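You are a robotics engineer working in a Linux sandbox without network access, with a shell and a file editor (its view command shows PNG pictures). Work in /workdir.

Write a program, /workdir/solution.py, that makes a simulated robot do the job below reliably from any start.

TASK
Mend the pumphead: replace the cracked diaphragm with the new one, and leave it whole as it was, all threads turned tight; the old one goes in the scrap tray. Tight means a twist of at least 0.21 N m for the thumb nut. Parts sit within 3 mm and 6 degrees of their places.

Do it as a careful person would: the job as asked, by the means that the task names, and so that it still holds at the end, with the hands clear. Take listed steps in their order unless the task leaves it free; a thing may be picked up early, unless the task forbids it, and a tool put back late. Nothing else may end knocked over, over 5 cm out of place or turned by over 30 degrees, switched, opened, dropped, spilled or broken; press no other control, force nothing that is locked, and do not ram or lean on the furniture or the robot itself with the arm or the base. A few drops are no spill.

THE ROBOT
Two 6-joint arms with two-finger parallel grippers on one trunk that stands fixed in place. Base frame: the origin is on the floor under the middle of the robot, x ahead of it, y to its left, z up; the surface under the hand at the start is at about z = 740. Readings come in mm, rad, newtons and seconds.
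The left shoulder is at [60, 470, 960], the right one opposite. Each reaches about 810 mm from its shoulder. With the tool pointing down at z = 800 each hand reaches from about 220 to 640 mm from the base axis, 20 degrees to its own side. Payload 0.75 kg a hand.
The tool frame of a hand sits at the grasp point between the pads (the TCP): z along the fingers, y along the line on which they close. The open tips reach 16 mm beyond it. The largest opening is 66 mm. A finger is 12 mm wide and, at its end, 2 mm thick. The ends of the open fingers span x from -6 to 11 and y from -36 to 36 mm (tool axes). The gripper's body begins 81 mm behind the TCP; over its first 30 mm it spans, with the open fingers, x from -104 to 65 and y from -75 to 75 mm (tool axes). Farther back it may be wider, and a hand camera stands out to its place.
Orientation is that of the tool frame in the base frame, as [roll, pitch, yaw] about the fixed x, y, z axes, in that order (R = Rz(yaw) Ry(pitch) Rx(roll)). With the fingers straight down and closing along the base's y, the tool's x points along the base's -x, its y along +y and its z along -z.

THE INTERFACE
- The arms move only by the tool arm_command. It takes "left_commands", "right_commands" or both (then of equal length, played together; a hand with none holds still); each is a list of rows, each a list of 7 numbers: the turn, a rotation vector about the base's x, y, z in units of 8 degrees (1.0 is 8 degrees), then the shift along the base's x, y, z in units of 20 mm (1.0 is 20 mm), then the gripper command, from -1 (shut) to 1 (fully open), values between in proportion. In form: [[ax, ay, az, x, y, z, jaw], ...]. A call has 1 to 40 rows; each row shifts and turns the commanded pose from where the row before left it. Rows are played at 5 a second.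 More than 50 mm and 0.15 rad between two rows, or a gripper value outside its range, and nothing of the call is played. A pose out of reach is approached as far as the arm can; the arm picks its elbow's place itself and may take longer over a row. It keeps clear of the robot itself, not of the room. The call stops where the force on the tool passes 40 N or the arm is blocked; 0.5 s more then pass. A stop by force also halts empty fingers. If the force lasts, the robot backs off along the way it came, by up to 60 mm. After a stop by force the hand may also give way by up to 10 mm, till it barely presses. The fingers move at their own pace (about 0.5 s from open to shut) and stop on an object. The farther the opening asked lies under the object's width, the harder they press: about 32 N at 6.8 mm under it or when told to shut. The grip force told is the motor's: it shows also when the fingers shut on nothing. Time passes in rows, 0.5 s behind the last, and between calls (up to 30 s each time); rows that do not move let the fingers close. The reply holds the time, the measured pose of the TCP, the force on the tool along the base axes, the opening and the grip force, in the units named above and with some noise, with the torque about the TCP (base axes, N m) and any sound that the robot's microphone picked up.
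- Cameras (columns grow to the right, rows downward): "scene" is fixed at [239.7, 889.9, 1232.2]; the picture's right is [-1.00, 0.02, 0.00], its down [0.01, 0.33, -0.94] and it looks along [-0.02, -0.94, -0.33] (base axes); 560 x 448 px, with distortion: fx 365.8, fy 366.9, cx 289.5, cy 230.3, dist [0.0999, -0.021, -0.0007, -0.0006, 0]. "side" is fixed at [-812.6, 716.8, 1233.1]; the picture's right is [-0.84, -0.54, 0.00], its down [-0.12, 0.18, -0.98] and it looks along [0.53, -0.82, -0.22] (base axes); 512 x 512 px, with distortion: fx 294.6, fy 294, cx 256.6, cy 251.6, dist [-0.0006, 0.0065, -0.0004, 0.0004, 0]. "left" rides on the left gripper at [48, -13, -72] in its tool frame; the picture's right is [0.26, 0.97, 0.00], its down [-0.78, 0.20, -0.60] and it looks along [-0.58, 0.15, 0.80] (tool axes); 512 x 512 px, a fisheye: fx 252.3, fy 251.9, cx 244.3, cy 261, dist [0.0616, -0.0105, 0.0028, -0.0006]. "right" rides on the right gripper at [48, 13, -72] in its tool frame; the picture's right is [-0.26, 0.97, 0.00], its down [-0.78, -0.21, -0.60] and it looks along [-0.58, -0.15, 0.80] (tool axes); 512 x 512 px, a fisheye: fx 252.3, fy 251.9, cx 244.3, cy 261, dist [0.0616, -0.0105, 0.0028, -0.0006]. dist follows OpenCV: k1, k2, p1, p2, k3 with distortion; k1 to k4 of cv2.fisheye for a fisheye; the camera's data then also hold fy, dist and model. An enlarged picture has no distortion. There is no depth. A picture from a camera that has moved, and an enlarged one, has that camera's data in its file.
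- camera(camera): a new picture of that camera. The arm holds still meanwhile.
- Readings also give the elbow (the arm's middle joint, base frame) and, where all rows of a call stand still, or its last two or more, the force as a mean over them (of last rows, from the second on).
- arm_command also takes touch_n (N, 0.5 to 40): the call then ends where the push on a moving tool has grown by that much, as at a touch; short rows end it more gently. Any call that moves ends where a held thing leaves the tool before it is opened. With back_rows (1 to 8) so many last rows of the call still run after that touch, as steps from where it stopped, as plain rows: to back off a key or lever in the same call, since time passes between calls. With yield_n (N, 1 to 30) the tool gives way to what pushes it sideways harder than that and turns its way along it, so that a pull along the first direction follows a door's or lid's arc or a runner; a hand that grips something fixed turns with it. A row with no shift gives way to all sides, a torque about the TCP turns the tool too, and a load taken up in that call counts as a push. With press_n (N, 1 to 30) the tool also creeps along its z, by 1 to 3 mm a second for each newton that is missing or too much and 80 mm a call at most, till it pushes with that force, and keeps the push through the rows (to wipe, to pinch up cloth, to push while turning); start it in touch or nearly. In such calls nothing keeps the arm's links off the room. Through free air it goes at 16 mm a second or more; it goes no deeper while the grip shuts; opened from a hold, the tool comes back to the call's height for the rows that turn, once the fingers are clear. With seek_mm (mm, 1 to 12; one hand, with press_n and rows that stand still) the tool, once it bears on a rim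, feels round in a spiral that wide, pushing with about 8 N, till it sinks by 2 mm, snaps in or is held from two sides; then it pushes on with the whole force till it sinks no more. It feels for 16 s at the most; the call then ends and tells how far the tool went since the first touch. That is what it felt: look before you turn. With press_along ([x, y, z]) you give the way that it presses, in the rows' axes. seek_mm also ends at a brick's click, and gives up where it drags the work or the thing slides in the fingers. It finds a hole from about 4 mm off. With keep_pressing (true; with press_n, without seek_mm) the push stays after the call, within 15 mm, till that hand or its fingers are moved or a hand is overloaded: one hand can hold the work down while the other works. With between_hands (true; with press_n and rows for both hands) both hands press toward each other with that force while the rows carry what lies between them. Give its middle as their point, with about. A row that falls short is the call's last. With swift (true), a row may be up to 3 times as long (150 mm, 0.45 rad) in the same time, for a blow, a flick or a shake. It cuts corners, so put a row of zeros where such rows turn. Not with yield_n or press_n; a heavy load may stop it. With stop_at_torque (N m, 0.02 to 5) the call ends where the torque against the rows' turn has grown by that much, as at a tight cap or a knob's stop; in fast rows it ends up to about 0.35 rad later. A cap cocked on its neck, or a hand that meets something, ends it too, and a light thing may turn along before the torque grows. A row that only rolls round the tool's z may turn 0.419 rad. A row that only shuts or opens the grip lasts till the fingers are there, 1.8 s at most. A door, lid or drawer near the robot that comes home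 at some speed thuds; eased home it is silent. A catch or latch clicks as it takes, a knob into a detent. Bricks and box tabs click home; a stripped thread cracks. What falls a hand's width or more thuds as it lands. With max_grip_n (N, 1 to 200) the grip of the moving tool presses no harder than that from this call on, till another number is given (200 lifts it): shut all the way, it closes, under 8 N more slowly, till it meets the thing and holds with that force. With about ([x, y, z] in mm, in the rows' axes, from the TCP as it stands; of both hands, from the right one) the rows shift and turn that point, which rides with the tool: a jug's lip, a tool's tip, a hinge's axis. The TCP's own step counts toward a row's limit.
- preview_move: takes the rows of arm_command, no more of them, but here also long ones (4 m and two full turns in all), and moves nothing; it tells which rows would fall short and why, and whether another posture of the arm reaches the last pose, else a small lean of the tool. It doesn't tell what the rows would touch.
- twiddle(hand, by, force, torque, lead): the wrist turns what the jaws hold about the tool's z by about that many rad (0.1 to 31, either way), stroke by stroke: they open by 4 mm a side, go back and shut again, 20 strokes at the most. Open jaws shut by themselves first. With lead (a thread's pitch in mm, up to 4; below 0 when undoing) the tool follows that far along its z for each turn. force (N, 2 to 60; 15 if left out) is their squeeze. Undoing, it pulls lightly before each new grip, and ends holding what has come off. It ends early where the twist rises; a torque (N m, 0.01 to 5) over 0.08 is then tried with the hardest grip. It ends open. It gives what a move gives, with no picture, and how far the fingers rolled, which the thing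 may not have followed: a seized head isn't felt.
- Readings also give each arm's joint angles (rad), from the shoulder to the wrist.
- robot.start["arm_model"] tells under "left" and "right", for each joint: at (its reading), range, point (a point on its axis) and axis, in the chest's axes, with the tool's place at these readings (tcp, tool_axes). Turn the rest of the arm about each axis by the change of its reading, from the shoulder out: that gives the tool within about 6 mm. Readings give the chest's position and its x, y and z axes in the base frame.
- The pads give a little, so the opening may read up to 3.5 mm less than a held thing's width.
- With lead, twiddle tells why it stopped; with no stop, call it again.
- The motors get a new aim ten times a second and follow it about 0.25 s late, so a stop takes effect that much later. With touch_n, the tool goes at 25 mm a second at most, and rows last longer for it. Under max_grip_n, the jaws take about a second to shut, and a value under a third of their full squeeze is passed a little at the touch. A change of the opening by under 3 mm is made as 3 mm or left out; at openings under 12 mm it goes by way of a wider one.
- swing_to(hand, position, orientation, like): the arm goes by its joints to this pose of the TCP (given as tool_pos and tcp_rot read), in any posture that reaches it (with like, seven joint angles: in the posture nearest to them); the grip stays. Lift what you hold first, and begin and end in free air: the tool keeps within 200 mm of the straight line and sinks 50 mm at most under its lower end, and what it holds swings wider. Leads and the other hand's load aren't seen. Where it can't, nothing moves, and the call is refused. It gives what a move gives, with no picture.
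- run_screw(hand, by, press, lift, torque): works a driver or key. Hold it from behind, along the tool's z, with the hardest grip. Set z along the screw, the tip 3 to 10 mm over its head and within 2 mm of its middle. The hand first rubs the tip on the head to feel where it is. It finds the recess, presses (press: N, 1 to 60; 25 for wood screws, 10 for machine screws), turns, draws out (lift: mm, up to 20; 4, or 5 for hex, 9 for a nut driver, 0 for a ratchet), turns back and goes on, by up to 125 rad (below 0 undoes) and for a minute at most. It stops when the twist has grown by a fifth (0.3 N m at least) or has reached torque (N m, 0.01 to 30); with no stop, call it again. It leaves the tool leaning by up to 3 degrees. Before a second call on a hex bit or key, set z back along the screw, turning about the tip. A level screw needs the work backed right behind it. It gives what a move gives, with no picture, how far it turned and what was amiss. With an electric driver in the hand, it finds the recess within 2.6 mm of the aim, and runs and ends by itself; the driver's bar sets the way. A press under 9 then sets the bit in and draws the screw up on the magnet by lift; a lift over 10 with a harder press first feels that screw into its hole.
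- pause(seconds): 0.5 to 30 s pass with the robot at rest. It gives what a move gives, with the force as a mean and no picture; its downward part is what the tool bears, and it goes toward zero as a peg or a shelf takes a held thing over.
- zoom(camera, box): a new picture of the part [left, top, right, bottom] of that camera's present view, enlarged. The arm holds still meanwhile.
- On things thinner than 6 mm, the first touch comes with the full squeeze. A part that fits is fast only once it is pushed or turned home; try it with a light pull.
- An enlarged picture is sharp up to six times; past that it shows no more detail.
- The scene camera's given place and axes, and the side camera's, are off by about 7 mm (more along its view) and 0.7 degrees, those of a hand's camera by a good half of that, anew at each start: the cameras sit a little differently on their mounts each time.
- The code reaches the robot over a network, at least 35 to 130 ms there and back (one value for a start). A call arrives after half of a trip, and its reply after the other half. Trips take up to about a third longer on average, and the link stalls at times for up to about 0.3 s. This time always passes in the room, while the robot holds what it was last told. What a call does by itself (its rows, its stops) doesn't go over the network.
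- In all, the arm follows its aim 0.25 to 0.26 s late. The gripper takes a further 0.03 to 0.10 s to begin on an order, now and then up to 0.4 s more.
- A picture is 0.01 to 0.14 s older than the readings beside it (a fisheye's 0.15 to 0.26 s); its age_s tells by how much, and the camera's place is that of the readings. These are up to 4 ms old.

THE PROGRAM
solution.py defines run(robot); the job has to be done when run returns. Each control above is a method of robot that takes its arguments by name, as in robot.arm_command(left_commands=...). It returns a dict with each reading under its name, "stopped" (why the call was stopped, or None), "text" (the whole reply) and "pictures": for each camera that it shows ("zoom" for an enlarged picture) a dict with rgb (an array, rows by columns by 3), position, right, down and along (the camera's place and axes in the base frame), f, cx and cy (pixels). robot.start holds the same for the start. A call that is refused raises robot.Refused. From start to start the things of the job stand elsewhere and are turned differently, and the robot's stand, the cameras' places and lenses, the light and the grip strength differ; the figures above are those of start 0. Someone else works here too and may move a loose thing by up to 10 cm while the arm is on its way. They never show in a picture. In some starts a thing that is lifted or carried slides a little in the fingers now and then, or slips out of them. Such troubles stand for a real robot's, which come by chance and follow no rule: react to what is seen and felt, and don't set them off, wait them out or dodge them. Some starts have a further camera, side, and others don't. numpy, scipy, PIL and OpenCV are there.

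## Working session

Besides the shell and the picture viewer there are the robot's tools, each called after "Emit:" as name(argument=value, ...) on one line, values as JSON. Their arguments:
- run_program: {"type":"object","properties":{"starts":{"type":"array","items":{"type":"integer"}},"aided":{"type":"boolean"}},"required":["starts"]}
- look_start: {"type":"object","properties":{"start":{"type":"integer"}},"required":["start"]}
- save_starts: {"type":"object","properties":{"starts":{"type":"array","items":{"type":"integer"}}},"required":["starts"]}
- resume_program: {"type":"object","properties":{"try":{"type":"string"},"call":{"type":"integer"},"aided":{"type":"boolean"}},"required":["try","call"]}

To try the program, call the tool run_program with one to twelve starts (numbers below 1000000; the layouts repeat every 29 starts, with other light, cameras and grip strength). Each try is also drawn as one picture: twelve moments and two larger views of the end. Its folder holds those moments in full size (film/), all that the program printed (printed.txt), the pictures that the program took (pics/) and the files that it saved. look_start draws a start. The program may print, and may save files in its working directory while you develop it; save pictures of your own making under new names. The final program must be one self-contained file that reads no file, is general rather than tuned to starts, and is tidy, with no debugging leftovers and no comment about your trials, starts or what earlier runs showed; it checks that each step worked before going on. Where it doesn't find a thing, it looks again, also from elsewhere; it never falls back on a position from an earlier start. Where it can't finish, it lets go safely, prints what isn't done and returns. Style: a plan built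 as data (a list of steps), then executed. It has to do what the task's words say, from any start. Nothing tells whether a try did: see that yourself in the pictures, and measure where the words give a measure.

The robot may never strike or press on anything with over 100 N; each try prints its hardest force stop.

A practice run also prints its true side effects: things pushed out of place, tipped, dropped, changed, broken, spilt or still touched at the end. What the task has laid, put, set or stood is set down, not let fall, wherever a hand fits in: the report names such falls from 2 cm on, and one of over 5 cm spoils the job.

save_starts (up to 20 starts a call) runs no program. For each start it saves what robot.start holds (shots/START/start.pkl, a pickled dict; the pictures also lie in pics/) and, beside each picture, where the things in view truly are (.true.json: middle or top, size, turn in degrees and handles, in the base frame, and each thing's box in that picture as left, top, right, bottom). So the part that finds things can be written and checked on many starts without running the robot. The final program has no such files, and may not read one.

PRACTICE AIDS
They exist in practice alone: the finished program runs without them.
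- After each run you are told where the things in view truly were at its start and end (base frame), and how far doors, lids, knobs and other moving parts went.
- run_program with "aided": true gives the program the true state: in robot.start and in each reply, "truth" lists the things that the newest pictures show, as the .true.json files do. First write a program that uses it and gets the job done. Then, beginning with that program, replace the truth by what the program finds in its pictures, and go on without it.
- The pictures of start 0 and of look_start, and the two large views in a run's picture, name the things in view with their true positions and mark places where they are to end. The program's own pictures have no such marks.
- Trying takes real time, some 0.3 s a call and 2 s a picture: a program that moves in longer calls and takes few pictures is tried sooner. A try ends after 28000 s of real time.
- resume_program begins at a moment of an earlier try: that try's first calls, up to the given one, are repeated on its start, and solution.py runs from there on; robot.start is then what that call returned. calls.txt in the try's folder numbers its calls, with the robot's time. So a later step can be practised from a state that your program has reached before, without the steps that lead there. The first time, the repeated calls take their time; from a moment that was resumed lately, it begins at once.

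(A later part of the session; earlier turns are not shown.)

View /tmp/m.png

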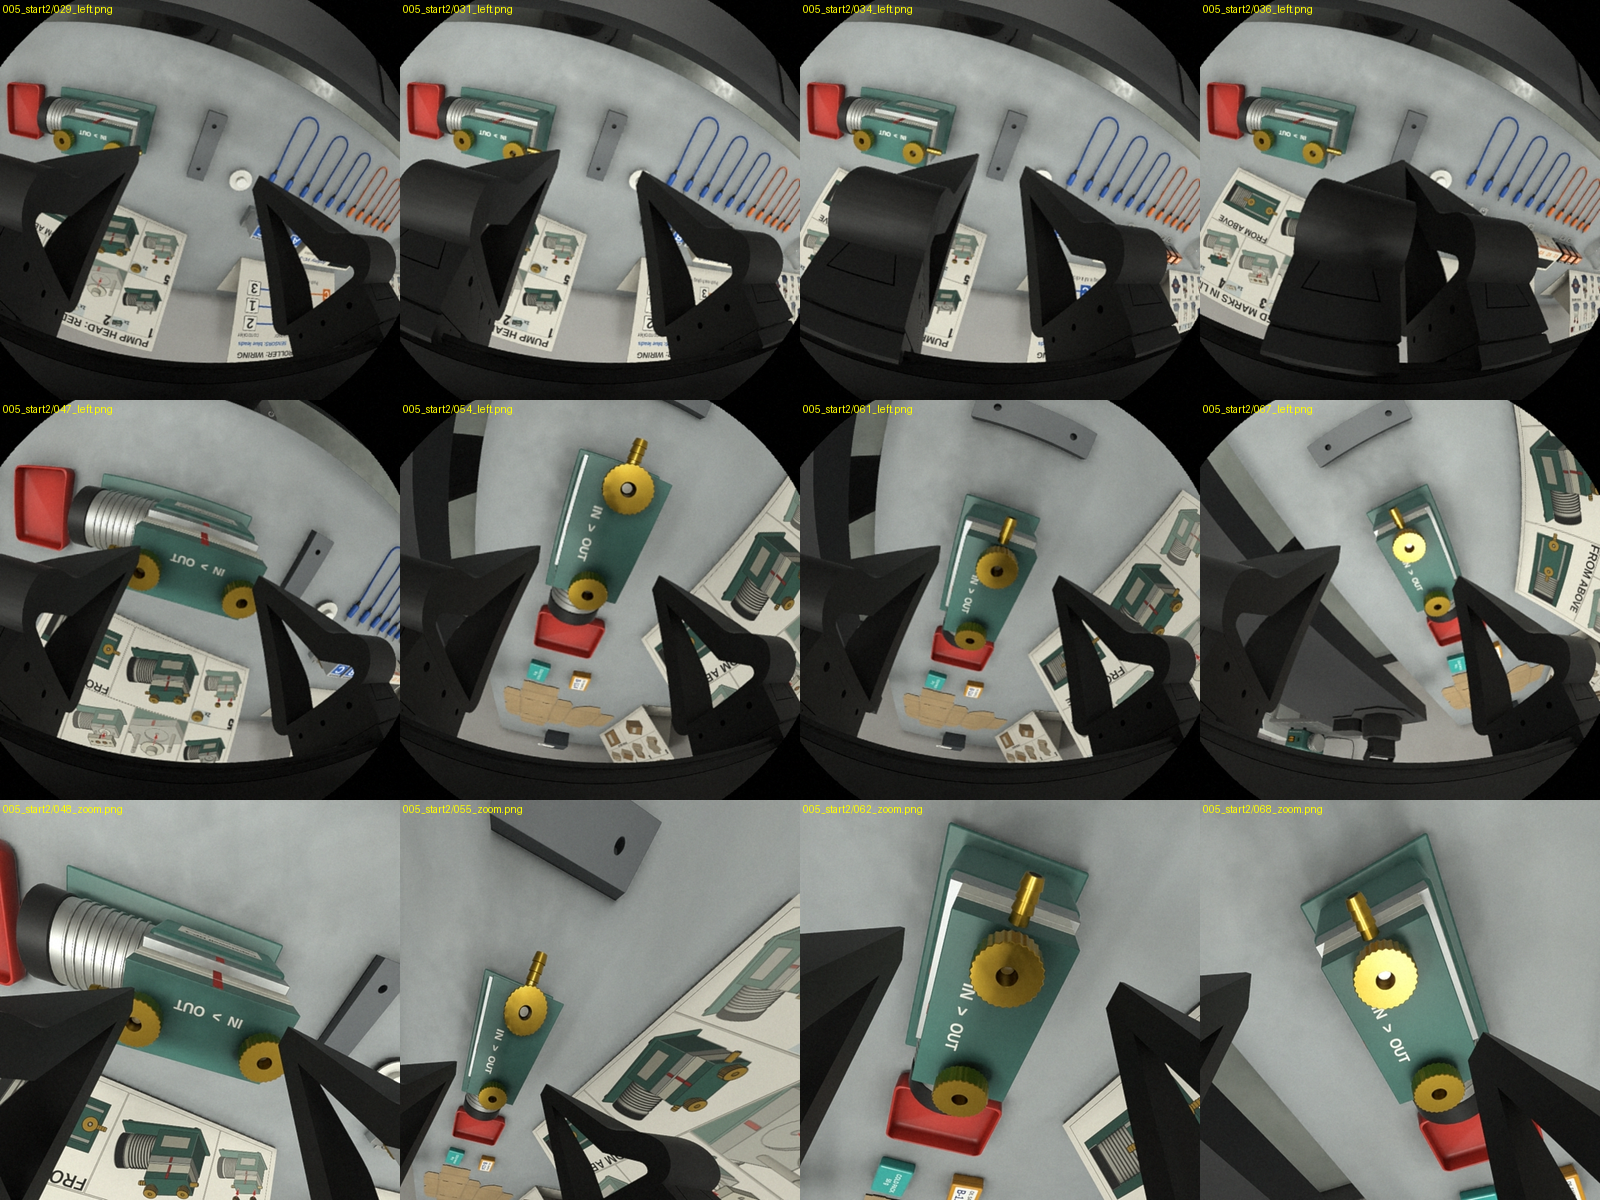

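```bash
cd /workdir; cat > dev/vis.py <<'E'
import numpy as np, cv2
from scipy.spatial.transform import Rotation
from scipy import ndimage


# ---------------------------------------------------------------- geometry

def unit(v):
    v = np.asarray(v, float)
    return v / np.maximum(np.linalg.norm(v, axis=-1, keepdims=True), 1e-12)


def rot(v):
    return Rotation.from_rotvec(np.asarray(v, float)).as_matrix()


def rotvec(R):
    return Rotation.from_matrix(R[:3, :3]).as_rotvec()


def frame(p=(0, 0, 0), R=None):
    T = np.eye(4)
    T[:3, 3] = p
    if R is not None:
        T[:3, :3] = R
    return T


def inv(T):
    return frame(-T[:3, :3].T @ T[:3, 3], T[:3, :3].T)


def apply(T, p):
    return np.asarray(p, float) @ T[:3, :3].T + T[:3, 3]


class Picture:
    """A picture with its lens; points are given in the camera's own axes."""

    def __init__(self, data):
        self.rgb = data["rgb"].astype(np.float32)
        self.f = np.array([data["f"], data.get("fy", data["f"])])
        self.c = np.array([data["cx"], data["cy"]]) + CENTRE_SHIFT
        self.told = frame(data["position"], Rotation.from_matrix(
            np.array([data["right"], data["down"], data["along"]]).T).as_matrix())
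        self.angle = np.linspace(0, 1.5, 3000)
        if data.get("model") == "fisheye":
            k, a = data["dist"], self.angle
            self.radius = a * (1 + k[0] * a ** 2 + k[1] * a ** 4 + k[2] * a ** 6 + k[3] * a ** 8)
        else:
            self.radius = np.tan(self.angle)

    def project(self, p):
        r = np.maximum(np.hypot(p[..., 0], p[..., 1]), 1e-9)
        scale = np.interp(np.arctan2(r, p[..., 2]), self.angle, self.radius) / r
        return p[..., :2] * scale[..., None] * self.f + self.c

    def rays(self, uv):
        q = (np.asarray(uv, float) - self.c) / self.f
        r = np.maximum(np.linalg.norm(q, axis=-1), 1e-9)
        a = np.interp(r, self.radius, self.angle)
        return np.concatenate([q * (np.sin(a) / r)[..., None], np.cos(a)[..., None]], -1)


CENTRE_SHIFT = 0.0


def sample(image, uv):
    uv = np.asarray(uv, np.float32)
    flat = uv.reshape(len(uv), -1, 2)
    out = cv2.remap(image, flat[..., 0], flat[..., 1], cv2.INTER_LINEAR, borderMode=cv2.BORDER_CONSTANT)
    return out.reshape(uv.shape[:-1] + image.shape[2:])
E
cat > dev/util.py <<'E'
import pickle,cv2,numpy as np,glob
from PIL import Image
def load(run):
    run=sorted(glob.glob(f'/workdir/runs/{run}'))[-1]
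    f=open(glob.glob(run+'/**/log.pkl',recursive=True)[0],'rb'); L=[]
    while True:
        try: e=pickle.load(f)
        except Exception: break
        if isinstance(e[3],dict):
            for p in e[3].get('pictures',{}).values(): p['rgb']=cv2.imdecode(p.pop('png'),1)
        L.append(e)
    return L
def tile(ims,cols,sz=None,out='/tmp/m.png'):
    ims=[np.clip(i,0,255).astype(np.uint8) for i in ims]
    ims=[i if i.ndim==3 else np.dstack([i]*3) for i in ims]
    if sz: ims=[cv2.resize(i,None,fx=sz/max(i.shape[:2]),fy=sz/max(i.shape[:2]),interpolation=cv2.INTER_AREA if sz<max(i.shape[:2]) else cv2.INTER_CUBIC) for i in ims]
    h=max(i.shape[0] for i in ims); w=max(i.shape[1] for i in ims); rows=-(-len(ims)//cols)
    W=np.zeros((rows*h,cols*w,3),np.uint8)
    for k,i in enumerate(ims): W[k//cols*h:k//cols*h+i.shape[0],k%cols*w:k%cols*w+i.shape[1]]=i
    Image.fromarray(W).save(out)
E
cat > dev/t1.py <<'E'
from vis import *; from util import *
np.set_printoptions(precision=2,suppress=True,linewidth=160)
# zoom vs fisheye consistency, mount of the cameras
L=load('005_start2')
k=0
for a,b in zip(L,L[1:]):
    if a[1]=='camera' and b[1]=='zoom':
        k+=1
        if k%4: continue
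        A=Picture(list(a[3]['pictures'].values())[0]); B=Picture(b[3]['pictures']['zoom'])
        uv=np.dstack(np.meshgrid(np.arange(512),np.arange(512)))
        w=sample(A.rgb,A.project(B.rays(uv)))
        g1=cv2.GaussianBlur(w.mean(2),(0,0),2); g2=cv2.GaussianBlur(B.rgb.mean(2),(0,0),2)
        M=np.eye(2,3,dtype=np.float32); cc,M=cv2.findTransformECC(g1[60:-60,60:-60],g2[60:-60,60:-60],M,cv2.MOTION_TRANSLATION)
        print(b[2]['box'],B.f[0],B.c,M[:,2],round(cc,3))
for s in range(0,29,4):
    d=pickle.load(open(f'../shots/{s}/start.pkl','rb'))
    for h in ('left','right'):
        P=Picture(d['pictures'][h]); T=frame(d[h+'_tool_pos'],Rotation.from_euler('xyz',d[h+'_tcp_rot']).as_matrix())
        X=inv(T)@P.told; print(s,h,X[:3,3],np.degrees(rotvec(X)),P.f,P.c)
E
cd dev; python3 t1.py
```

```text
[79, 32, 422, 324] 233.2 [242.2 395.2] [0.24 0.25] 0.998
[150, 177, 300, 371] 610.2 [309.2 218.3] [1.29 1.01] 0.994
[67, 340, 281, 489] 382.1 [438.5 -88.6] [0.71 0.32] 0.998
[90, 34, 422, 270] 245.5 [230. 431.] [0.31 0.21] 0.996
[160, 159, 363, 322] 576.1 [208.1 310.8] [0.84 0.85] 0.987
[63, 27, 393, 334] 240.4 [292.1 402.7] [0.4  0.29] 0.995
[116, 99, 322, 326] 474.7 [319.7 377.1] [0.75 0.69] 0.995
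[86, 284, 374, 460] 323.9 [288.1  59.4] [0.92 0.24] 0.997
[190, 85, 462, 290] 318.7 [ 80.5 406.9] [0.48 0.53] 0.997
0 left [ 49.05 -12.66 -72.33] [-31.14 -24.05  72.45] [252.3 251.9] [244.3 261. ]
0 right [ 48.79  13.45 -73.21] [-25.71 -33.5  100.76] [252.3 251.9] [244.3 261. ]
4 left [ 47.88 -12.1  -72.16] [-31.2  -23.97  72.41] [252.3 251.9] [244.3 261. ]
4 right [ 47.46  12.26 -73.52] [-25.75 -33.36 100.68] [252.3 251.9] [244.3 261. ]
8 left [ 47.88 -12.48 -72.45] [-31.15 -24.    72.42] [252.3 251.9] [244.3 261. ]
8 right [ 47.91  12.69 -73.51] [-25.65 -33.39 100.87] [252.3 251.9] [244.3 261. ]
12 left [ 48.34 -13.14 -72.13] [-31.18 -24.1   72.33] [252.3 251.9] [244.3 261. ]
12 right [ 48.91  12.38 -73.24] [-25.69 -33.48 100.7 ] [252.3 251.9] [244.3 261. ]
16 left [ 48.09 -13.2  -72.32] [-31.23 -23.96  72.53] [252.3 251.9] [244.3 261. ]
16 right [ 48.81  12.13 -73.21] [-25.68 -33.38 100.89] [252.3 251.9] [244.3 261. ]
20 left [ 48.07 -13.26 -72.  ] [-31.13 -23.89  72.45] [252.3 251.9] [244.3 261. ]
20 right [ 48.13  12.02 -73.12] [-25.64 -33.43 100.79] [252.3 251.9] [244.3 261. ]
24 left [ 48.6  -13.17 -72.29] [-31.1  -24.01  72.52] [252.3 251.9] [244.3 261. ]
24 right [ 48.78  12.75 -72.93] [-25.68 -33.36 100.9 ] [252.3 251.9] [244.3 261. ]
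28 left [ 48.59 -12.22 -72.45] [-31.15 -24.03  72.55] [252.3 251.9] [244.3 261. ]
28 right [ 48.04  13.29 -73.67] [-25.83 -33.29 100.95] [252.3 251.9] [244.3 261. ]
```

```bash
cd /workdir; python3 - <<'E'
s=open('dev/vis.py').read()
s=s.replace('''        self.c = np.array([data["cx"], data["cy"]]) + CENTRE_SHIFT
''','''        self.c = np.array([data["cx"], data["cy"]]) - (0.5 if "model" in data else 0.25)
''').replace("CENTRE_SHIFT = 0.0\n\n\n","")
s+='''

# ---------------------------------------------------------------- solids

class Box:
    def __init__(self, paint, x, y, z, outline=True):
        self.paint, self.outline = paint, outline
        self.lo, self.hi = np.array([x, y, z], float).T

    def hit(self, eye, rays):
        with np.errstate(divide="ignore", invalid="ignore"):
            a, b = (self.lo - eye) / rays, (self.hi - eye) / rays
        near, far = np.minimum(a, b).max(1), np.maximum(a, b).min(1)
        return np.where((near < far) & (near > 0), near, np.inf)

    def edges(self, eye, step):
        out = []
        for k in range(3):
            i, j = (k + 1) % 3, (k + 2) % 3
            n = int((self.hi[k] - self.lo[k]) / step)
            for a in (self.lo[i], self.hi[i]):
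                for b in (self.lo[j], self.hi[j]):
                    row = np.zeros((n, 6))
                    row[:, k] = np.linspace(self.lo[k], self.hi[k], n + 2)[1:-1]
                    row[:, i], row[:, j], row[:, 3 + k] = a, b, 1
                    out.append(row)
        return np.vstack(out)


class Drum:
    """A cylinder along z (axis 2) or y (axis 1)."""

    def __init__(self, paint, middle, radius, span, axis=2, outline=True):
        self.paint, self.outline = paint, outline
        self.middle, self.radius, self.span, self.axis = np.array(middle, float), radius, span, axis
        self.plane = [k for k in range(3) if k != axis]

    def hit(self, eye, rays):
        o, d = eye[self.plane] - self.middle, rays[:, self.plane]
        a, b = (d * d).sum(1) + 1e-12, d @ o
        with np.errstate(divide="ignore", invalid="ignore"):
            root = np.sqrt(b * b - a * (o @ o - self.radius ** 2))
            ends = (np.array(self.span)[:, None] - eye[self.axis]) / rays[:, self.axis]
        near = np.maximum((-b - root) / a, ends.min(0))
        far = np.minimum((-b + root) / a, ends.max(0))
        return np.where((near < far) & (near > 0), near, np.inf)

    def edges(self, eye, step):
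        def points(angle, height, along):
            row = np.zeros((len(angle), 6))
            row[:, self.plane] = self.middle + self.radius * np.c_[np.cos(angle), np.sin(angle)]
            row[:, self.axis] = height
            if along:
                row[:, 3 + self.axis] = 1
            else:
                row[:, np.add(self.plane, 3)] = np.c_[-np.sin(angle), np.cos(angle)]
            return row

        ring = np.linspace(0, 2 * np.pi, max(12, int(2 * np.pi * self.radius / step)), endpoint=False)
        length = self.span[1] - self.span[0]
        out = [points(ring, h, False) for h in (self.span if length > 0.5 else self.span[1:])]
        o = eye[self.plane] - self.middle
        if np.hypot(*o) > self.radius:
            heights = np.linspace(*self.span, int(length / step) + 2)[1:-1]
            for side in (-1, 1):
                angle = np.arctan2(o[1], o[0]) + side * np.arccos(self.radius / np.hypot(*o))
                out.append(points(np.full(len(heights), angle), heights, True))
        return np.vstack(out)


def cast(scene, rays):
    """Depth and paint of the first solid on each ray; scene lists (solids, pose in the camera)."""
    depth, paint = np.full(len(rays), np.inf), np.zeros(len(rays), int)
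    for solids, T in scene:
        eye, local = inv(T)[:3, 3], rays @ T[:3, :3]
        for solid in solids:
            t = solid.hit(eye, local)
            paint[t < depth] = solid.paint
            depth = np.minimum(t, depth)
    return depth, paint
'''
open('dev/vis.py','w').write(s)
E
cat > dev/t2.py <<'E'
from vis import *; from util import *
import json
from scipy.optimize import least_squares
# view zoom pictures with a grid for manual corner picking
ims=[]
for f,box in (('005_zoom',(80,80,420,360)),('003_zoom',(130,50,430,370))):
    im=np.array(Image.open(f'../runs/003_start0/pics/{f}.png').convert('RGB'))
    l,t,r,b=box; c=cv2.resize(im[t:b,l:r],None,fx=3,fy=3,interpolation=cv2.INTER_CUBIC); ims.append(c)
tile(ims,2)
E
cd dev; python3 t2.py
```

```text
(no output)
```

View /tmp/m.png

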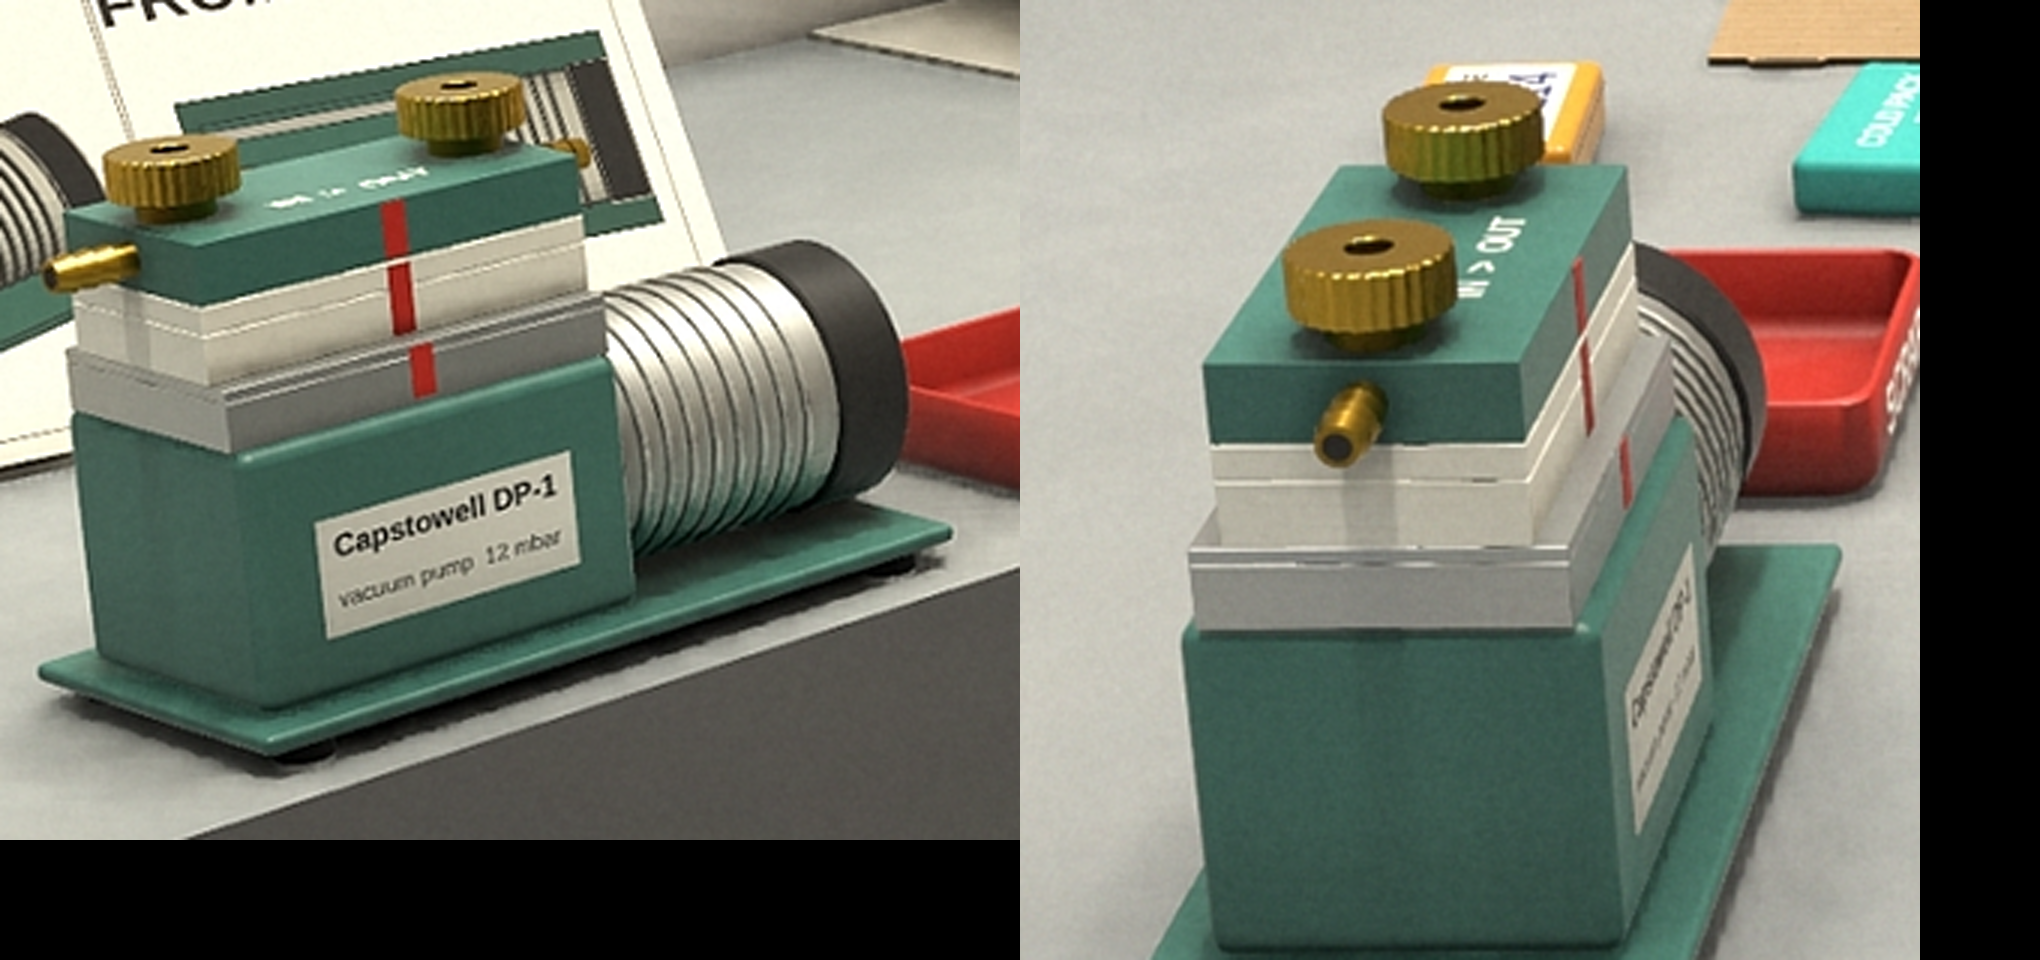

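```bash
cd /workdir/dev; cat > t3.py <<'E'
from vis import *; from util import *
import json
from scipy.optimize import least_squares
np.set_printoptions(precision=1,suppress=True,linewidth=160)
def pic(f):
    d=json.load(open(f'../runs/003_start0/pics/{f}.json')); d['rgb']=np.array(Image.open(f'../runs/003_start0/pics/{f}.png').convert('RGB')); return Picture(d)
A=pic('005_zoom'); B=pic('003_zoom'); O=frame([482,-80,740])
a=lambda x,y:np.array([x,y])/3+80; b=lambda x,y:np.array([(x-1020)/3+130,y/3+50])
KA=[((-28,52,130),a(200,246)),((28,52,130),a(64,213)),((-28,-52,130),a(577,160)),((-28,52,114),a(203,307)),((-28,-52,114),a(582,215)),((-28,52,94),a(210,386))]
KB=[((28,52,130),b(1203,364)),((-28,52,130),b(1522,364)),((-28,-52,130),b(1627,167)),((28,-52,130),b(1340,167)),((-28,52,114),b(1526,443)),((-28,52,94),b(1533,545))]
def fit(P,K):
    T0=inv(P.told)@O; f=lambda x:T0@frame(x[:3],rot(x[3:]*.01))
    r=least_squares(lambda x:np.r_[np.ravel([P.project(apply(f(x),p))-u for p,u in K]),x[:3]/50,x[3:]/3],np.zeros(6)); print(r.x,r.fun); return f(r.x)
TA=fit(A,KA); TB=fit(B,KB)
def ray(P,T,u): Ti=inv(T); return Ti[:3,3],Ti[:3,:3]@P.rays(u)
def tri(u,v):
    (o1,d1),(o2,d2)=ray(A,TA,u),ray(B,TB,v); t=np.linalg.lstsq(np.c_[d1,-d2],o2-o1,rcond=None)[0]; return o1+t[0]*d1,o2+t[1]*d2
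def pl(P,T,u,k,val): o,d=ray(P,T,u); return o+d*(val-o[k])/d[k]
print('greytop',*tri(a(224,391),b(1567,547)));print('greybot',*tri(a(230,454),b(1572,627)));print('greytop far',*tri(a(604,292),b(1672,335)));print('greytop l',*tri(a(69,349),b(1188,547)))
print('bodytop',*tri(a(248,458),b(1597,630)));print('bodybot',*tri(a(266,711),b(1627,945)));print('bodybot r',*tri(a(636,598),b(1716,720)));print('bodybot l',*tri(a(97,660),b(1215,950)))
print('base far',*tri(a(953,525),b(1842,547)))
print('base near',pl(A,TA,a(270,745),0,-50),pl(A,TA,a(270,756),0,-50),pl(A,TA,a(39,666),0,50))
print('nut top',*tri(a(170,149),b(1368,246)),*tri(a(459,86),b(1462,103)))
print('nut head bottom',pl(B,TB,b(1370,333),1,54),'top',pl(B,TB,b(1370,274),1,54),'collar',pl(B,TB,b(1325,335),1,39),pl(A,TA,a(137,212),0,5),pl(A,TA,a(211,210),0,-5), 'hole',pl(B,TB,b(1344,246),1,39),pl(B,TB,b(1393,246),1,39))
print('barb',*tri(a(52,276),b(1336,446)))
print('label',[pl(A,TA,a(*u),0,-37) for u in((315,522),(326,640),(570,451),(580,563))])
print('red',[pl(A,TA,a(*u),0,-28) for u in((383,205),(404,200),(388,262),(394,338))],[pl(A,TA,a(*u),0,-34) for u in((411,346),(432,341),(416,398))])
print('motor top',pl(A,TA,a(790,238),0,0),pl(A,TA,a(720,260),0,0),pl(B,TB,b(1767,380),1,-135))
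E
python3 t3.py
```

```text
[14.3 -0.7 -0.2  0.8 -0.2  0.6] [-0.9 -0.5  0.3 -0.4 -0.2 -0.8  0.3  0.4 -0.1  0.9  0.6  0.4  0.3 -0.  -0.   0.3 -0.1  0.2]
[ 8.5 -1.6  5.1 -0.6 -0.8  0.7] [ 0.4 -0.3 -0.8 -0.7 -0.1 -0.1  0.   0.1  0.   0.5  0.4  0.5  0.2 -0.   0.1 -0.2 -0.3  0.2]
greytop [-34.   52.6  94.2] [-34.   52.6  94.2]
greybot [-33.8  52.6  78.1] [-33.8  52.5  78.2]
greytop far [-34.6 -52.1  95.1] [-34.6 -51.8  94.4]
greytop l [34.6 50.9 93.4] [34.6 50.8 93.7]
bodytop [-37.8  50.5  77.3] [-37.9  50.7  76.8]
bodybot [-39.6  53.5  13.5] [-39.6  53.3  13.8]
bodybot r [-38.3 -51.2  13.1] [-38.5 -50.1  10.8]
bodybot l [37.3 50.7 11.1] [37.4 50.4 11.8]
base far [ -50.7 -141.    11.1] [ -50.8 -140.4    9.6]
base near [-50.   59.6   8.6] [-50.   59.8   5.8] [50.  58.6  9.3]
nut top [  0.3  39.7 147.4] [  0.3  39.6 147.6] [  0.1 -39.2 147.8] [  0.1 -39.2 147.7]
nut head bottom [ -2.4  54.  136.4] top [ -3.3  54.  147.7] collar [  9.6  39.  130.2] [  5.   47.  132.2] [ -5.   33.9 131.4] hole [  4.7  39.  147.4] [ -4.   39.  147.4]
barb [  0.5  72.5 122.4] [  0.5  72.5 122.4]
label [array([-37. ,  34.4,  56.5]), array([-37. ,  34.5,  25.9]), array([-37. , -36.8,  56.6]), array([-37. , -36.8,  26.3])]
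red [array([-28. ,   2.7, 129.2]), array([-28. ,  -3. , 129.3]), array([-28. ,   2.8, 114.5]), array([-28. ,   3.1,  94.8])] [array([-34. ,   2.6,  93.6]), array([-34. ,  -3.2,  93.5]), array([-34. ,   2.5,  80. ])]
motor top [   0.  -133.6   86.3] [   0.  -111.3   85.1] [ -37.7 -135.    51.3]
```

```bash
cd /workdir/dev; python3 - <<'E'
s=open('vis.py').read()
s=s.replace('''            self.radius = np.tan(self.angle)
''','''            self.radius = np.tan(self.angle)
        self.grey = self.bench_colour() if grey is None else grey
        r, g, b = np.moveaxis(np.log(cv2.GaussianBlur(self.rgb, (0, 0), 0.7) / self.grey + 0.08), 2, 0)
        self.green = ramp(np.minimum(g - r, 1.6 * (b - r)), 0.06, 0.28)
        self.gold = ramp(g - b, 0.10, 0.45) * ramp(r - g, -0.2, -0.05)
        self.red = ramp(r - g - np.maximum(g - b, 0), 0.15, 0.5)
        self.light = (r + g + b) / 3
        self.chroma = np.maximum(np.maximum(r, g), b) - np.minimum(np.minimum(r, g), b)
        self.cues = np.dstack([self.green, self.gold, self.red, self.light]).astype(np.float32)

    def bench_colour(self):
        pixels = self.rgb[::4, ::4].reshape(-1, 3)
        top = pixels.max(1)
        plain = (top > 70) & (top < 250) & (np.ptp(pixels, axis=1) < 0.2 * top)
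        return np.median(pixels[plain], 0) if plain.sum() > 50 else np.full(3, 170, np.float32)

    def shows(self, uv):
        inside = ((uv > 3) & (uv < np.array(self.rgb.shape[1::-1]) - 4)).all(-1)
        if self.fisheye:
            inside &= np.linalg.norm((uv - self.c) / self.f, axis=-1) < 1.1
        return inside
''').replace('def __init__(self, data):','def __init__(self, data, grey=None):').replace('''        if data.get("model") == "fisheye":''','''        self.fisheye = data.get("model") == "fisheye"
        if self.fisheye:''')
s=s.replace('class Picture:','''def ramp(x, low, high):
    return np.clip((x - low) / (high - low), 0, 1)


class Picture:''')
s+='''

BENCH, GREEN, GOLD, RED, WHITE, STEEL, DARK, FINGER = range(8)
CUE = np.zeros((8, 4))
CUE[GREEN, 0] = CUE[GOLD, 1] = CUE[RED, 2] = 1
CUE[WHITE, 3], CUE[DARK, 3] = 3, -1


def outline(pic, solids, T, others=(), step=2.5):
    """Visible edge points of the solids, their normals in the picture and the cue that changes across them."""
    eye = inv(T)[:3, 3]
    each = [s.edges(eye, step) if s.outline else np.zeros((0, 6)) for s in solids]
    owner = np.repeat(np.arange(len(each)), [len(e) for e in each])
    edges = np.vstack(each)
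    p = apply(T, edges[:, :3])
    uv = pic.project(p)
    along = unit(pic.project(apply(T, edges[:, :3] + 0.1 * edges[:, 3:])) - uv)
    normal = np.c_[-along[:, 1], along[:, 0]]
    scene = [(solids, T), *others]
    distance = np.linalg.norm(p, axis=1)
    offsets = np.array([0, -0.5, 0.5, -2.5, 2.5])[:, None, None]
    depth, paint = (v.reshape(5, -1) for v in cast(scene, pic.rays(uv + offsets * normal).reshape(-1, 3)))
    cue = CUE[paint[2]] - CUE[paint[1]]
    cue[np.abs(cue[:, :3]).sum(1) > 0, 3] = 0
    steady = (CUE[paint[1], :3] == CUE[paint[3], :3]).all(1) & (CUE[paint[2], :3] == CUE[paint[4], :3]).all(1)
    keep = pic.shows(uv) & (depth[0] > distance - 0.7) & cue.any(1) & steady & (paint != FINGER).all(0)
    return edges[keep, :3], normal[keep], cue[keep], owner[keep]


def match(pic, uv, normal, cue, reach):
    """How far along its normal each edge point's edge lies in the picture, and whether it was found."""
    s = np.arange(-reach - 3, reach + 3.01, 0.5)
    line = uv[:, None] + s[None, :, None] * normal[:, None]
    profile = (sample(pic.cues, line) * cue[:, None]).sum(2)
    rise = ndimage.gaussian_filter1d(profile, 2.0, axis=1, order=1) * 7 * pic.shows(line)
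    peaks = (rise >= ndimage.maximum_filter1d(rise, 3, axis=1)) & (np.abs(s) <= reach)
    best = (np.minimum(rise, 0.8) * peaks * np.exp(-0.5 * (s / reach) ** 2)).argmax(1).clip(4, len(s) - 5)
    rows = np.arange(len(uv))
    colours = sample(pic.rgb, line)
    change = colours[rows, best + 4] - colours[rows, best - 4]
    slope = ndimage.gaussian_filter1d((colours * change[:, None]).sum(2), 1.4, axis=1, order=1)
    near = np.abs(np.arange(len(s)) - best[:, None]) <= 3
    top = np.where(near, slope, -np.inf).argmax(1)
    a, b, c = slope[rows, top - 1], slope[rows, top], slope[rows, top + 1]
    shift = s[top] + 0.25 * np.clip((a - c) / np.minimum(a - 2 * b + c, -1e-9), -1, 1)
    return shift, (rise[rows, best] > 0.2) & peaks[rows, best]


def motion(x):
    return frame(x[:3], rot(x[3:]))


def twist(T):
    return np.r_[T[:3, 3], rotvec(T)]


class Fit:
    """The pose in the camera at which the solids' edges lie on those of the picture."""

    def __init__(self, pic, solids, guess, spread, others=(), reaches=(10, 6, 4, 2.5, 2), prior=None):
        T, prior = guess, guess if prior is None else prior
        stiffness = np.diag(1 / np.r_[spread[:3], np.radians(spread[3:])] ** 2)
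        self.pose, self.share, self.count = T, 0.0, 0
        for reach in reaches:
            points, normal, cue, owner = outline(pic, solids, T, others)
            if len(points) < 8:
                return
            uv = pic.project(apply(T, points))
            shift, found = match(pic, uv, normal, cue, reach)
            seen = uv + shift[:, None] * normal
            for scale in (reach / 2, reach / 3, reach / 4):
                uv = pic.project(apply(T, points))
                miss = ((seen - uv) * normal).sum(1)
                J = np.array([((pic.project(apply(T @ motion(d), points)) - uv) * normal).sum(1)
                              for d in np.eye(6) * 1e-4]).T / 1e-4
                weight = found / (1 + (miss / scale) ** 2) ** 2 / (2 * scale) ** 2
                self.information = J.T @ (J * weight[:, None])
                T = T @ motion(np.linalg.solve(self.information + stiffness,
                                               J.T @ (weight * miss) - stiffness @ twist(inv(prior) @ T)))
        good = found & (np.abs(miss) < 1.0)
        self.pose, self.share, self.count = T, good.mean(), good.sum()
        self.points, self.seen, self.normal, self.good, self.owner, self.miss = points, seen, normal, good, owner, miss
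'''
open('vis.py','w').write(s)
E
cat > model.py <<'E'
from vis import *
BODY=[Box(GREEN,(-50,50),(-140,60),(5,10)),Box(GREEN,(-38,38),(-52,52),(10,77)),Box(STEEL,(-34,34),(-52,52),(78,94)),
 Box(STEEL,(-38.2,-38),(-36,36),(26,56)),Box(RED,(-34.2,-34),(-3,3),(79,93)),Drum(STEEL,(0,48),37,(-134,-52),1,outline=False)]
PLATE=[Box(WHITE,(-28,28),(-52,52),(0,20)),Box(RED,(-28.2,-28),(-3,3),(.5,19.5))]
COVER=[Box(GREEN,(-28,28),(-52,52),(0,16)),Box(RED,(-28.2,-28),(-3,3),(.5,15.5)),Drum(GOLD,(0,8),4.3,(52,72),1),Drum(GOLD,(0,8),4.3,(-72,-52),1)]
NUT=[Drum(GOLD,(0,0),14.7,(6,17)),Drum(GOLD,(0,0),9,(0,6))]
import copy
def moved(solids,d):
    out=[]
    for s in solids:
        s=copy.copy(s); d=np.array(d,float)
        if isinstance(s,Box): s.lo=s.lo+d; s.hi=s.hi+d
        else: s.middle=s.middle+d[s.plane]; s.span=tuple(np.add(s.span,d[s.axis]))
        out.append(s)
    return out
WHOLE=BODY+moved(PLATE,(0,0,94))+moved(COVER,(0,0,114))+moved(NUT,(0,39,130))+moved(NUT,(0,-39,130))
def draw(pic,fit,k=2,im=None):
    if im is None: im=cv2.resize(pic.rgb,None,fx=k,fy=k,interpolation=cv2.INTER_CUBIC).clip(0,255).astype(np.uint8)
    if hasattr(fit,'points'):
        for u,g in zip(pic.project(apply(fit.pose,fit.points)),fit.good): cv2.circle(im,tuple(np.round((u+.5)*k-.5).astype(int)),1,(0,0,255) if g else (255,0,255),-1)
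    return im
def coarse(pic,solids,T,others=(),far=60):
    g=np.dstack(np.meshgrid(np.arange(128),np.arange(128)))*4+1.5
    _,paint=cast([(solids,T)],pic.rays(g).reshape(-1,3)); paint=paint.reshape(128,128)
    n=far//4; sc=0
    for k,P,w in ((0,GREEN,1),(1,GOLD,3)):
        m=(paint==P).astype(np.float32); m=m-cv2.GaussianBlur(m,(0,0),5)
        o=cv2.copyMakeBorder(cv2.resize(pic.cues[...,k],(128,128),interpolation=cv2.INTER_AREA),n,n,n,n,cv2.BORDER_CONSTANT)
        sc=sc+w*cv2.matchTemplate(o,m,cv2.TM_CCORR)
    v,u=np.unravel_index(sc.argmax(),sc.shape); c=g[(paint==GREEN)|(paint==GOLD)].mean(0)
    a,b=pic.rays(c),pic.rays(c+4*(np.array([u,v])-n))
    return frame(R=rot(np.cross(a,b)))@T
E
cat > t4.py <<'E'
from model import *; from util import *
import time
np.set_printoptions(precision=1,suppress=True,linewidth=160)
out={}; ims=[]
for run in ('005_start2','005_start1','005_start14'):
    L=load(run); C=np.array([t for t in L[0][3]['truth'] if t['name']=='head cover'][0]['centre']); O=frame([C[0],C[1],740]); D=[]
    for n,name,kw,r in L:
        if name=='arm_command': last=r
        if name=='camera' and L[min(n+1,len(L)-1)][1]=='zoom':
            h=kw['camera']; res=[]
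            for d in (r['pictures'][h],L[n+1][3]['pictures']['zoom']):
                P=Picture(d,None if not res else P.grey); t=time.time()
                T=coarse(P,WHOLE,inv(P.told)@O) if not res else res[0].pose
                F=Fit(P,WHOLE,T,(20,20,20,6,6,6),reaches=(12,10,6,4,2.5,2)); res.append(F)
                if run=='005_start2' and n in(41,47,53,71) and len(res)==1: ims.append(draw(P,F))
            Tt=frame(last[h+'_tool_pos'],Rotation.from_euler('xyz',last[h+'_tcp_rot']).as_matrix()); M=inv(P.told)@Tt
            W=O@inv(res[0].pose)@M; W2=O@inv(res[1].pose)@M
            if run=='005_start2': print(n,h[0],Tt[:3,3],'dp',W[:3,3]-Tt[:3,3],'dR',np.degrees(rotvec(W@inv(Tt))),'%.2f %.2f'%(res[0].share,res[1].share),'z-f',W2[:3,3]-W[:3,3],np.degrees(rotvec(W2@inv(W))))
            D.append(dict(n=n,h=h,read={k:v for k,v in last.items() if k!='pictures'},fits=res,told=P.told,O=O))
    out[run]=(L[0][3]['arm_model'],D)
pickle.dump(out,open('/tmp/fits.pkl','wb')); tile(ims,2,768)
E
python3 t4.py
```

```text
35 l [291.4  21.4 992.1] dp [-5.9 -7.6  8.9] dR [-2.6  0.5  2.5] 0.81 0.65 z-f [ 1.1  0.2 -0.7] [-0.1  0.1 -0. ]
38 l [331.8  22.1 953.8] dp [-3.9 -7.2  9.2] dR [-2.8  0.5  2.6] 0.75 0.73 z-f [ 0.8  0.1 -0.5] [ 0.   0.2 -0.1]
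41 l [361.6  20.9 925.7] dp [-2.9 -7.2  8.7] dR [-2.8  0.5  2.7] 0.75 0.72 z-f [ 0.3  0.2 -0.1] [-0.2  0.2 -0. ]
44 l [381.4  16.2 925.9] dp [-5.2 -6.1  8.8] dR [-2.9  0.8  2.6] 0.76 0.67 z-f [ 0.4 -0.1 -0.4] [ 0.   0.1 -0. ]
47 l [383.4  18.3 925.3] dp [ 0.3 -2.  10.9] dR [-3.2  7.   2.8] 0.64 0.64 z-f [ 1.  -1.7 -1.4] [ 0.5  0.5 -0. ]
50 l [382.1 -17.4 928.3] dp [-5.9 -2.5  9.5] dR [-2.7  1.7  2.6] 0.91 0.86 z-f [-0.  -0.1 -0.1] [ 0. -0. -0.]
53 l [382.6  76.2 928. ] dp [-6.2 -3.5  8.5] dR [-2.8  1.1  2.9] 0.90 0.86 z-f [ 0.  -0.2  0.2] [ 0.2  0.1 -0. ]
56 l [380.  141.8 964.2] dp [-6.6 -3.2  8.7] dR [-2.9  1.   2.9] 0.93 0.83 z-f [ 0.  -0.  -0.4] [-0.1  0.1  0. ]
59 l [382.2  83.4 970.7] dp [-5.3 -0.3  8.4] dR [-2.5  1.5  2.6] 0.87 0.85 z-f [-0.4 -0.4  0.1] [ 0.2 -0.2  0. ]
62 l [353.6  76.9 953.3] dp [-3.6  1.2  8. ] dR [-2.2  1.4  2.8] 0.81 0.83 z-f [-0.1  0.1 -0.3] [-0.  -0.1  0. ]
65 l [283.6 139.1 985.9] dp [-10.   -3.9   7.9] dR [-2.8  1.2  2.9] 0.74 0.60 z-f [-0.5 -0.8  0.2] [ 0.3 -0.1  0.1]
68 l [251.6 171.8 833.2] dp [-5.8 -5.4  6.9] dR [-2.6  0.3  3.9] 0.74 0.67 z-f [-0.3 -0.5  0.7] [-0.1  0.3  0.2]
71 l [250.6  25.5 855.1] dp [-5.  -8.   6.8] dR [-2.6  0.8  3.5] 0.67 0.68 z-f [ 0.1 -0.1  0.4] [-0.1  0.1  0.1]
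74 l [360.8  76.2 968.9] dp [-1.3 -6.2  8.5] dR [-2.7  0.1  2.6] 0.77 0.72 z-f [ 0.3  0.1 -0.3] [-0.   0.1 -0. ]
77 l [383.7  87.2 966.2] dp [ 1.3 -3.8  8.6] dR [-1.6  0.5  2.8] 0.90 0.89 z-f [ 0.1  1.4 -1.1] [-0.7  0.  -0.1]
80 l [381.3  23.  940.6] dp [-4.5 -6.6  7.9] dR [-3.2  0.6  2.4] 0.83 0.80 z-f [ 0.4  0.2 -0.2] [-0.1  0.1 -0. ]
83 l [384.2  80.9 942.8] dp [ 0.2 -6.7  8.4] dR [-2.9  0.3  2.8] 0.87 0.82 z-f [ 0.2 -0.3 -0.2] [0.2 0.2 0.1]
86 l [379.2  76.7 942.4] dp [-3.1 -7.7  6.4] dR [-3.   0.1  2.4] 0.75 0.66 z-f [ 0.6 -0.1 -0.5] [-0.   0.2  0. ]
89 l [295.5  19.1 979.3] dp [-5.2 -7.8  8.3] dR [-2.7  0.5  2.5] 0.83 0.64 z-f [ 0.7 -0.  -0.4] [-0.   0.1  0.1]
103 r [294.8  19.9 987.1] dp [-6.6  1.5  1.2] dR [ 0.2 -3.6 -0.6] 0.82 0.67 z-f [ 1.4  0.7 -0.4] [-0.2  0.3 -0.2]
106 r [331.5  18.9 951. ] dp [-5.   1.5  1.3] dR [-0.1 -3.3 -0.4] 0.77 0.72 z-f [ 0.6  0.1 -0.5] [-0.1  0.1 -0.2]
109 r [361.4  19.  927.5] dp [-4.2  1.6  1.2] dR [-0.2 -3.2 -0.5] 0.77 0.76 z-f [ 0.4  0.  -0.5] [-0.1  0.1 -0.1]
112 r [374.7  20.7 925.7] dp [-3.   0.5  1.5] dR [-0.1 -2.9 -1.5] 0.78 0.79 z-f [ 0.5 -0.1 -0.8] [-0.1  0.2  0.6]
115 r [375.4  18.7 926.6] dp [-1.5  0.6  1.6] dR [-0.5 -2.7 -0.8] 0.74 0.60 z-f [ 0.6 -0.3 -0.5] [ 0.2  0.2 -0.1]
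118 r [377.2  29.6 927.7] dp [-0.5  0.3  0.5] dR [-0.5 -2.5 -0.8] 0.85 0.90 z-f [ 0.3  0.2 -0. ] [0.2 0.1 0. ]
121 r [383.5 -39.5 919.8] dp [ 1.8 -0.3  0.3] dR [-0.4 -2.3 -0. ] 0.89 0.85 z-f [0.1 0.2 0.3] [-0.2  0.1  0. ]
124 r [381.8 -98.4 965.3] dp [ 2.1 -1.8 -0.2] dR [-0.3 -2.3  0. ] 0.79 0.81 z-f [0.5 0.7 1.1] [-0.5  0.2  0.1]
127 r [381.6 -42.  971.6] dp [3.3 1.2 1.3] dR [-0.8 -1.9 -0.3] 0.74 0.82 z-f [-0.3  0.1 -0.1] [-0.1 -0.2 -0. ]
130 r [352.6 -40.5 949.8] dp [3.4 4.5 0. ] dR [-0.6 -2.2 -0.3] 0.81 0.82 z-f [-0.1 -0.  -0.1] [-0.3 -0.1  0.1]
133 r [282.8 -98.2 988.2] dp [ 0.9 -3.3 -0.1] dR [ 0.4 -2.8  0.5] 0.63 0.60 z-f [0.4 1.7 1.3] [-0.7  0.1 -0.2]
136 r [ 251.4 -129.5  833.8] dp [-0.2 -1.2 -1. ] dR [ 0.3 -2.5  1.8] 0.67 0.67 z-f [-0.5 -0.5  0.8] [-0.   0.2 -0. ]
139 r [252.7  17.1 857.2] dp [-4.1  1.1 -0.3] dR [ 0.3 -2.8  0.4] 0.63 0.65 z-f [-0.1  0.1  0.2] [ 0.  -0.  -0.1]
142 r [362.3 -37.3 974. ] dp [-4.5  2.3  1.2] dR [-0.7 -3.4 -0.2] 0.77 0.74 z-f [ 0.3 -0.4 -0.3] [ 0.1  0.  -0. ]
145 r [380.1 -49.  954.7] dp [-1.7  5.2  0. ] dR [-0.9 -3.  -0.1] 0.88 0.85 z-f [-0.  -0.2 -0.2] [ 0.1 -0.   0. ]
148 r [382.   18.3 945.4] dp [-4.8  2.1  2.6] dR [ 0.1 -3.3 -0. ] 0.84 0.82 z-f [ 0.6  0.  -0.5] [-0.1  0.2 -0.1]
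151 r [384.2 -40.9 946.5] dp [-2.5  0.9 -0.5] dR [-1.  -2.9 -0.5] 0.87 0.80 z-f [ 0.  -0.2 -0.2] [ 0.1  0.1 -0. ]
154 r [380.  -39.4 939. ] dp [-3.8  1.7  2.4] dR [-0.4 -3.2 -0. ] 0.68 0.75 z-f [ 0.1 -0.3 -0.2] [ 0.1 -0.1 -0.1]
157 r [290.4  22.  978.4] dp [-6.6  1.7  0.9] dR [ 0.1 -3.7 -0.6] 0.82 0.63 z-f [ 1.7  0.7 -0.2] [-0.2  0.4 -0.3]
```

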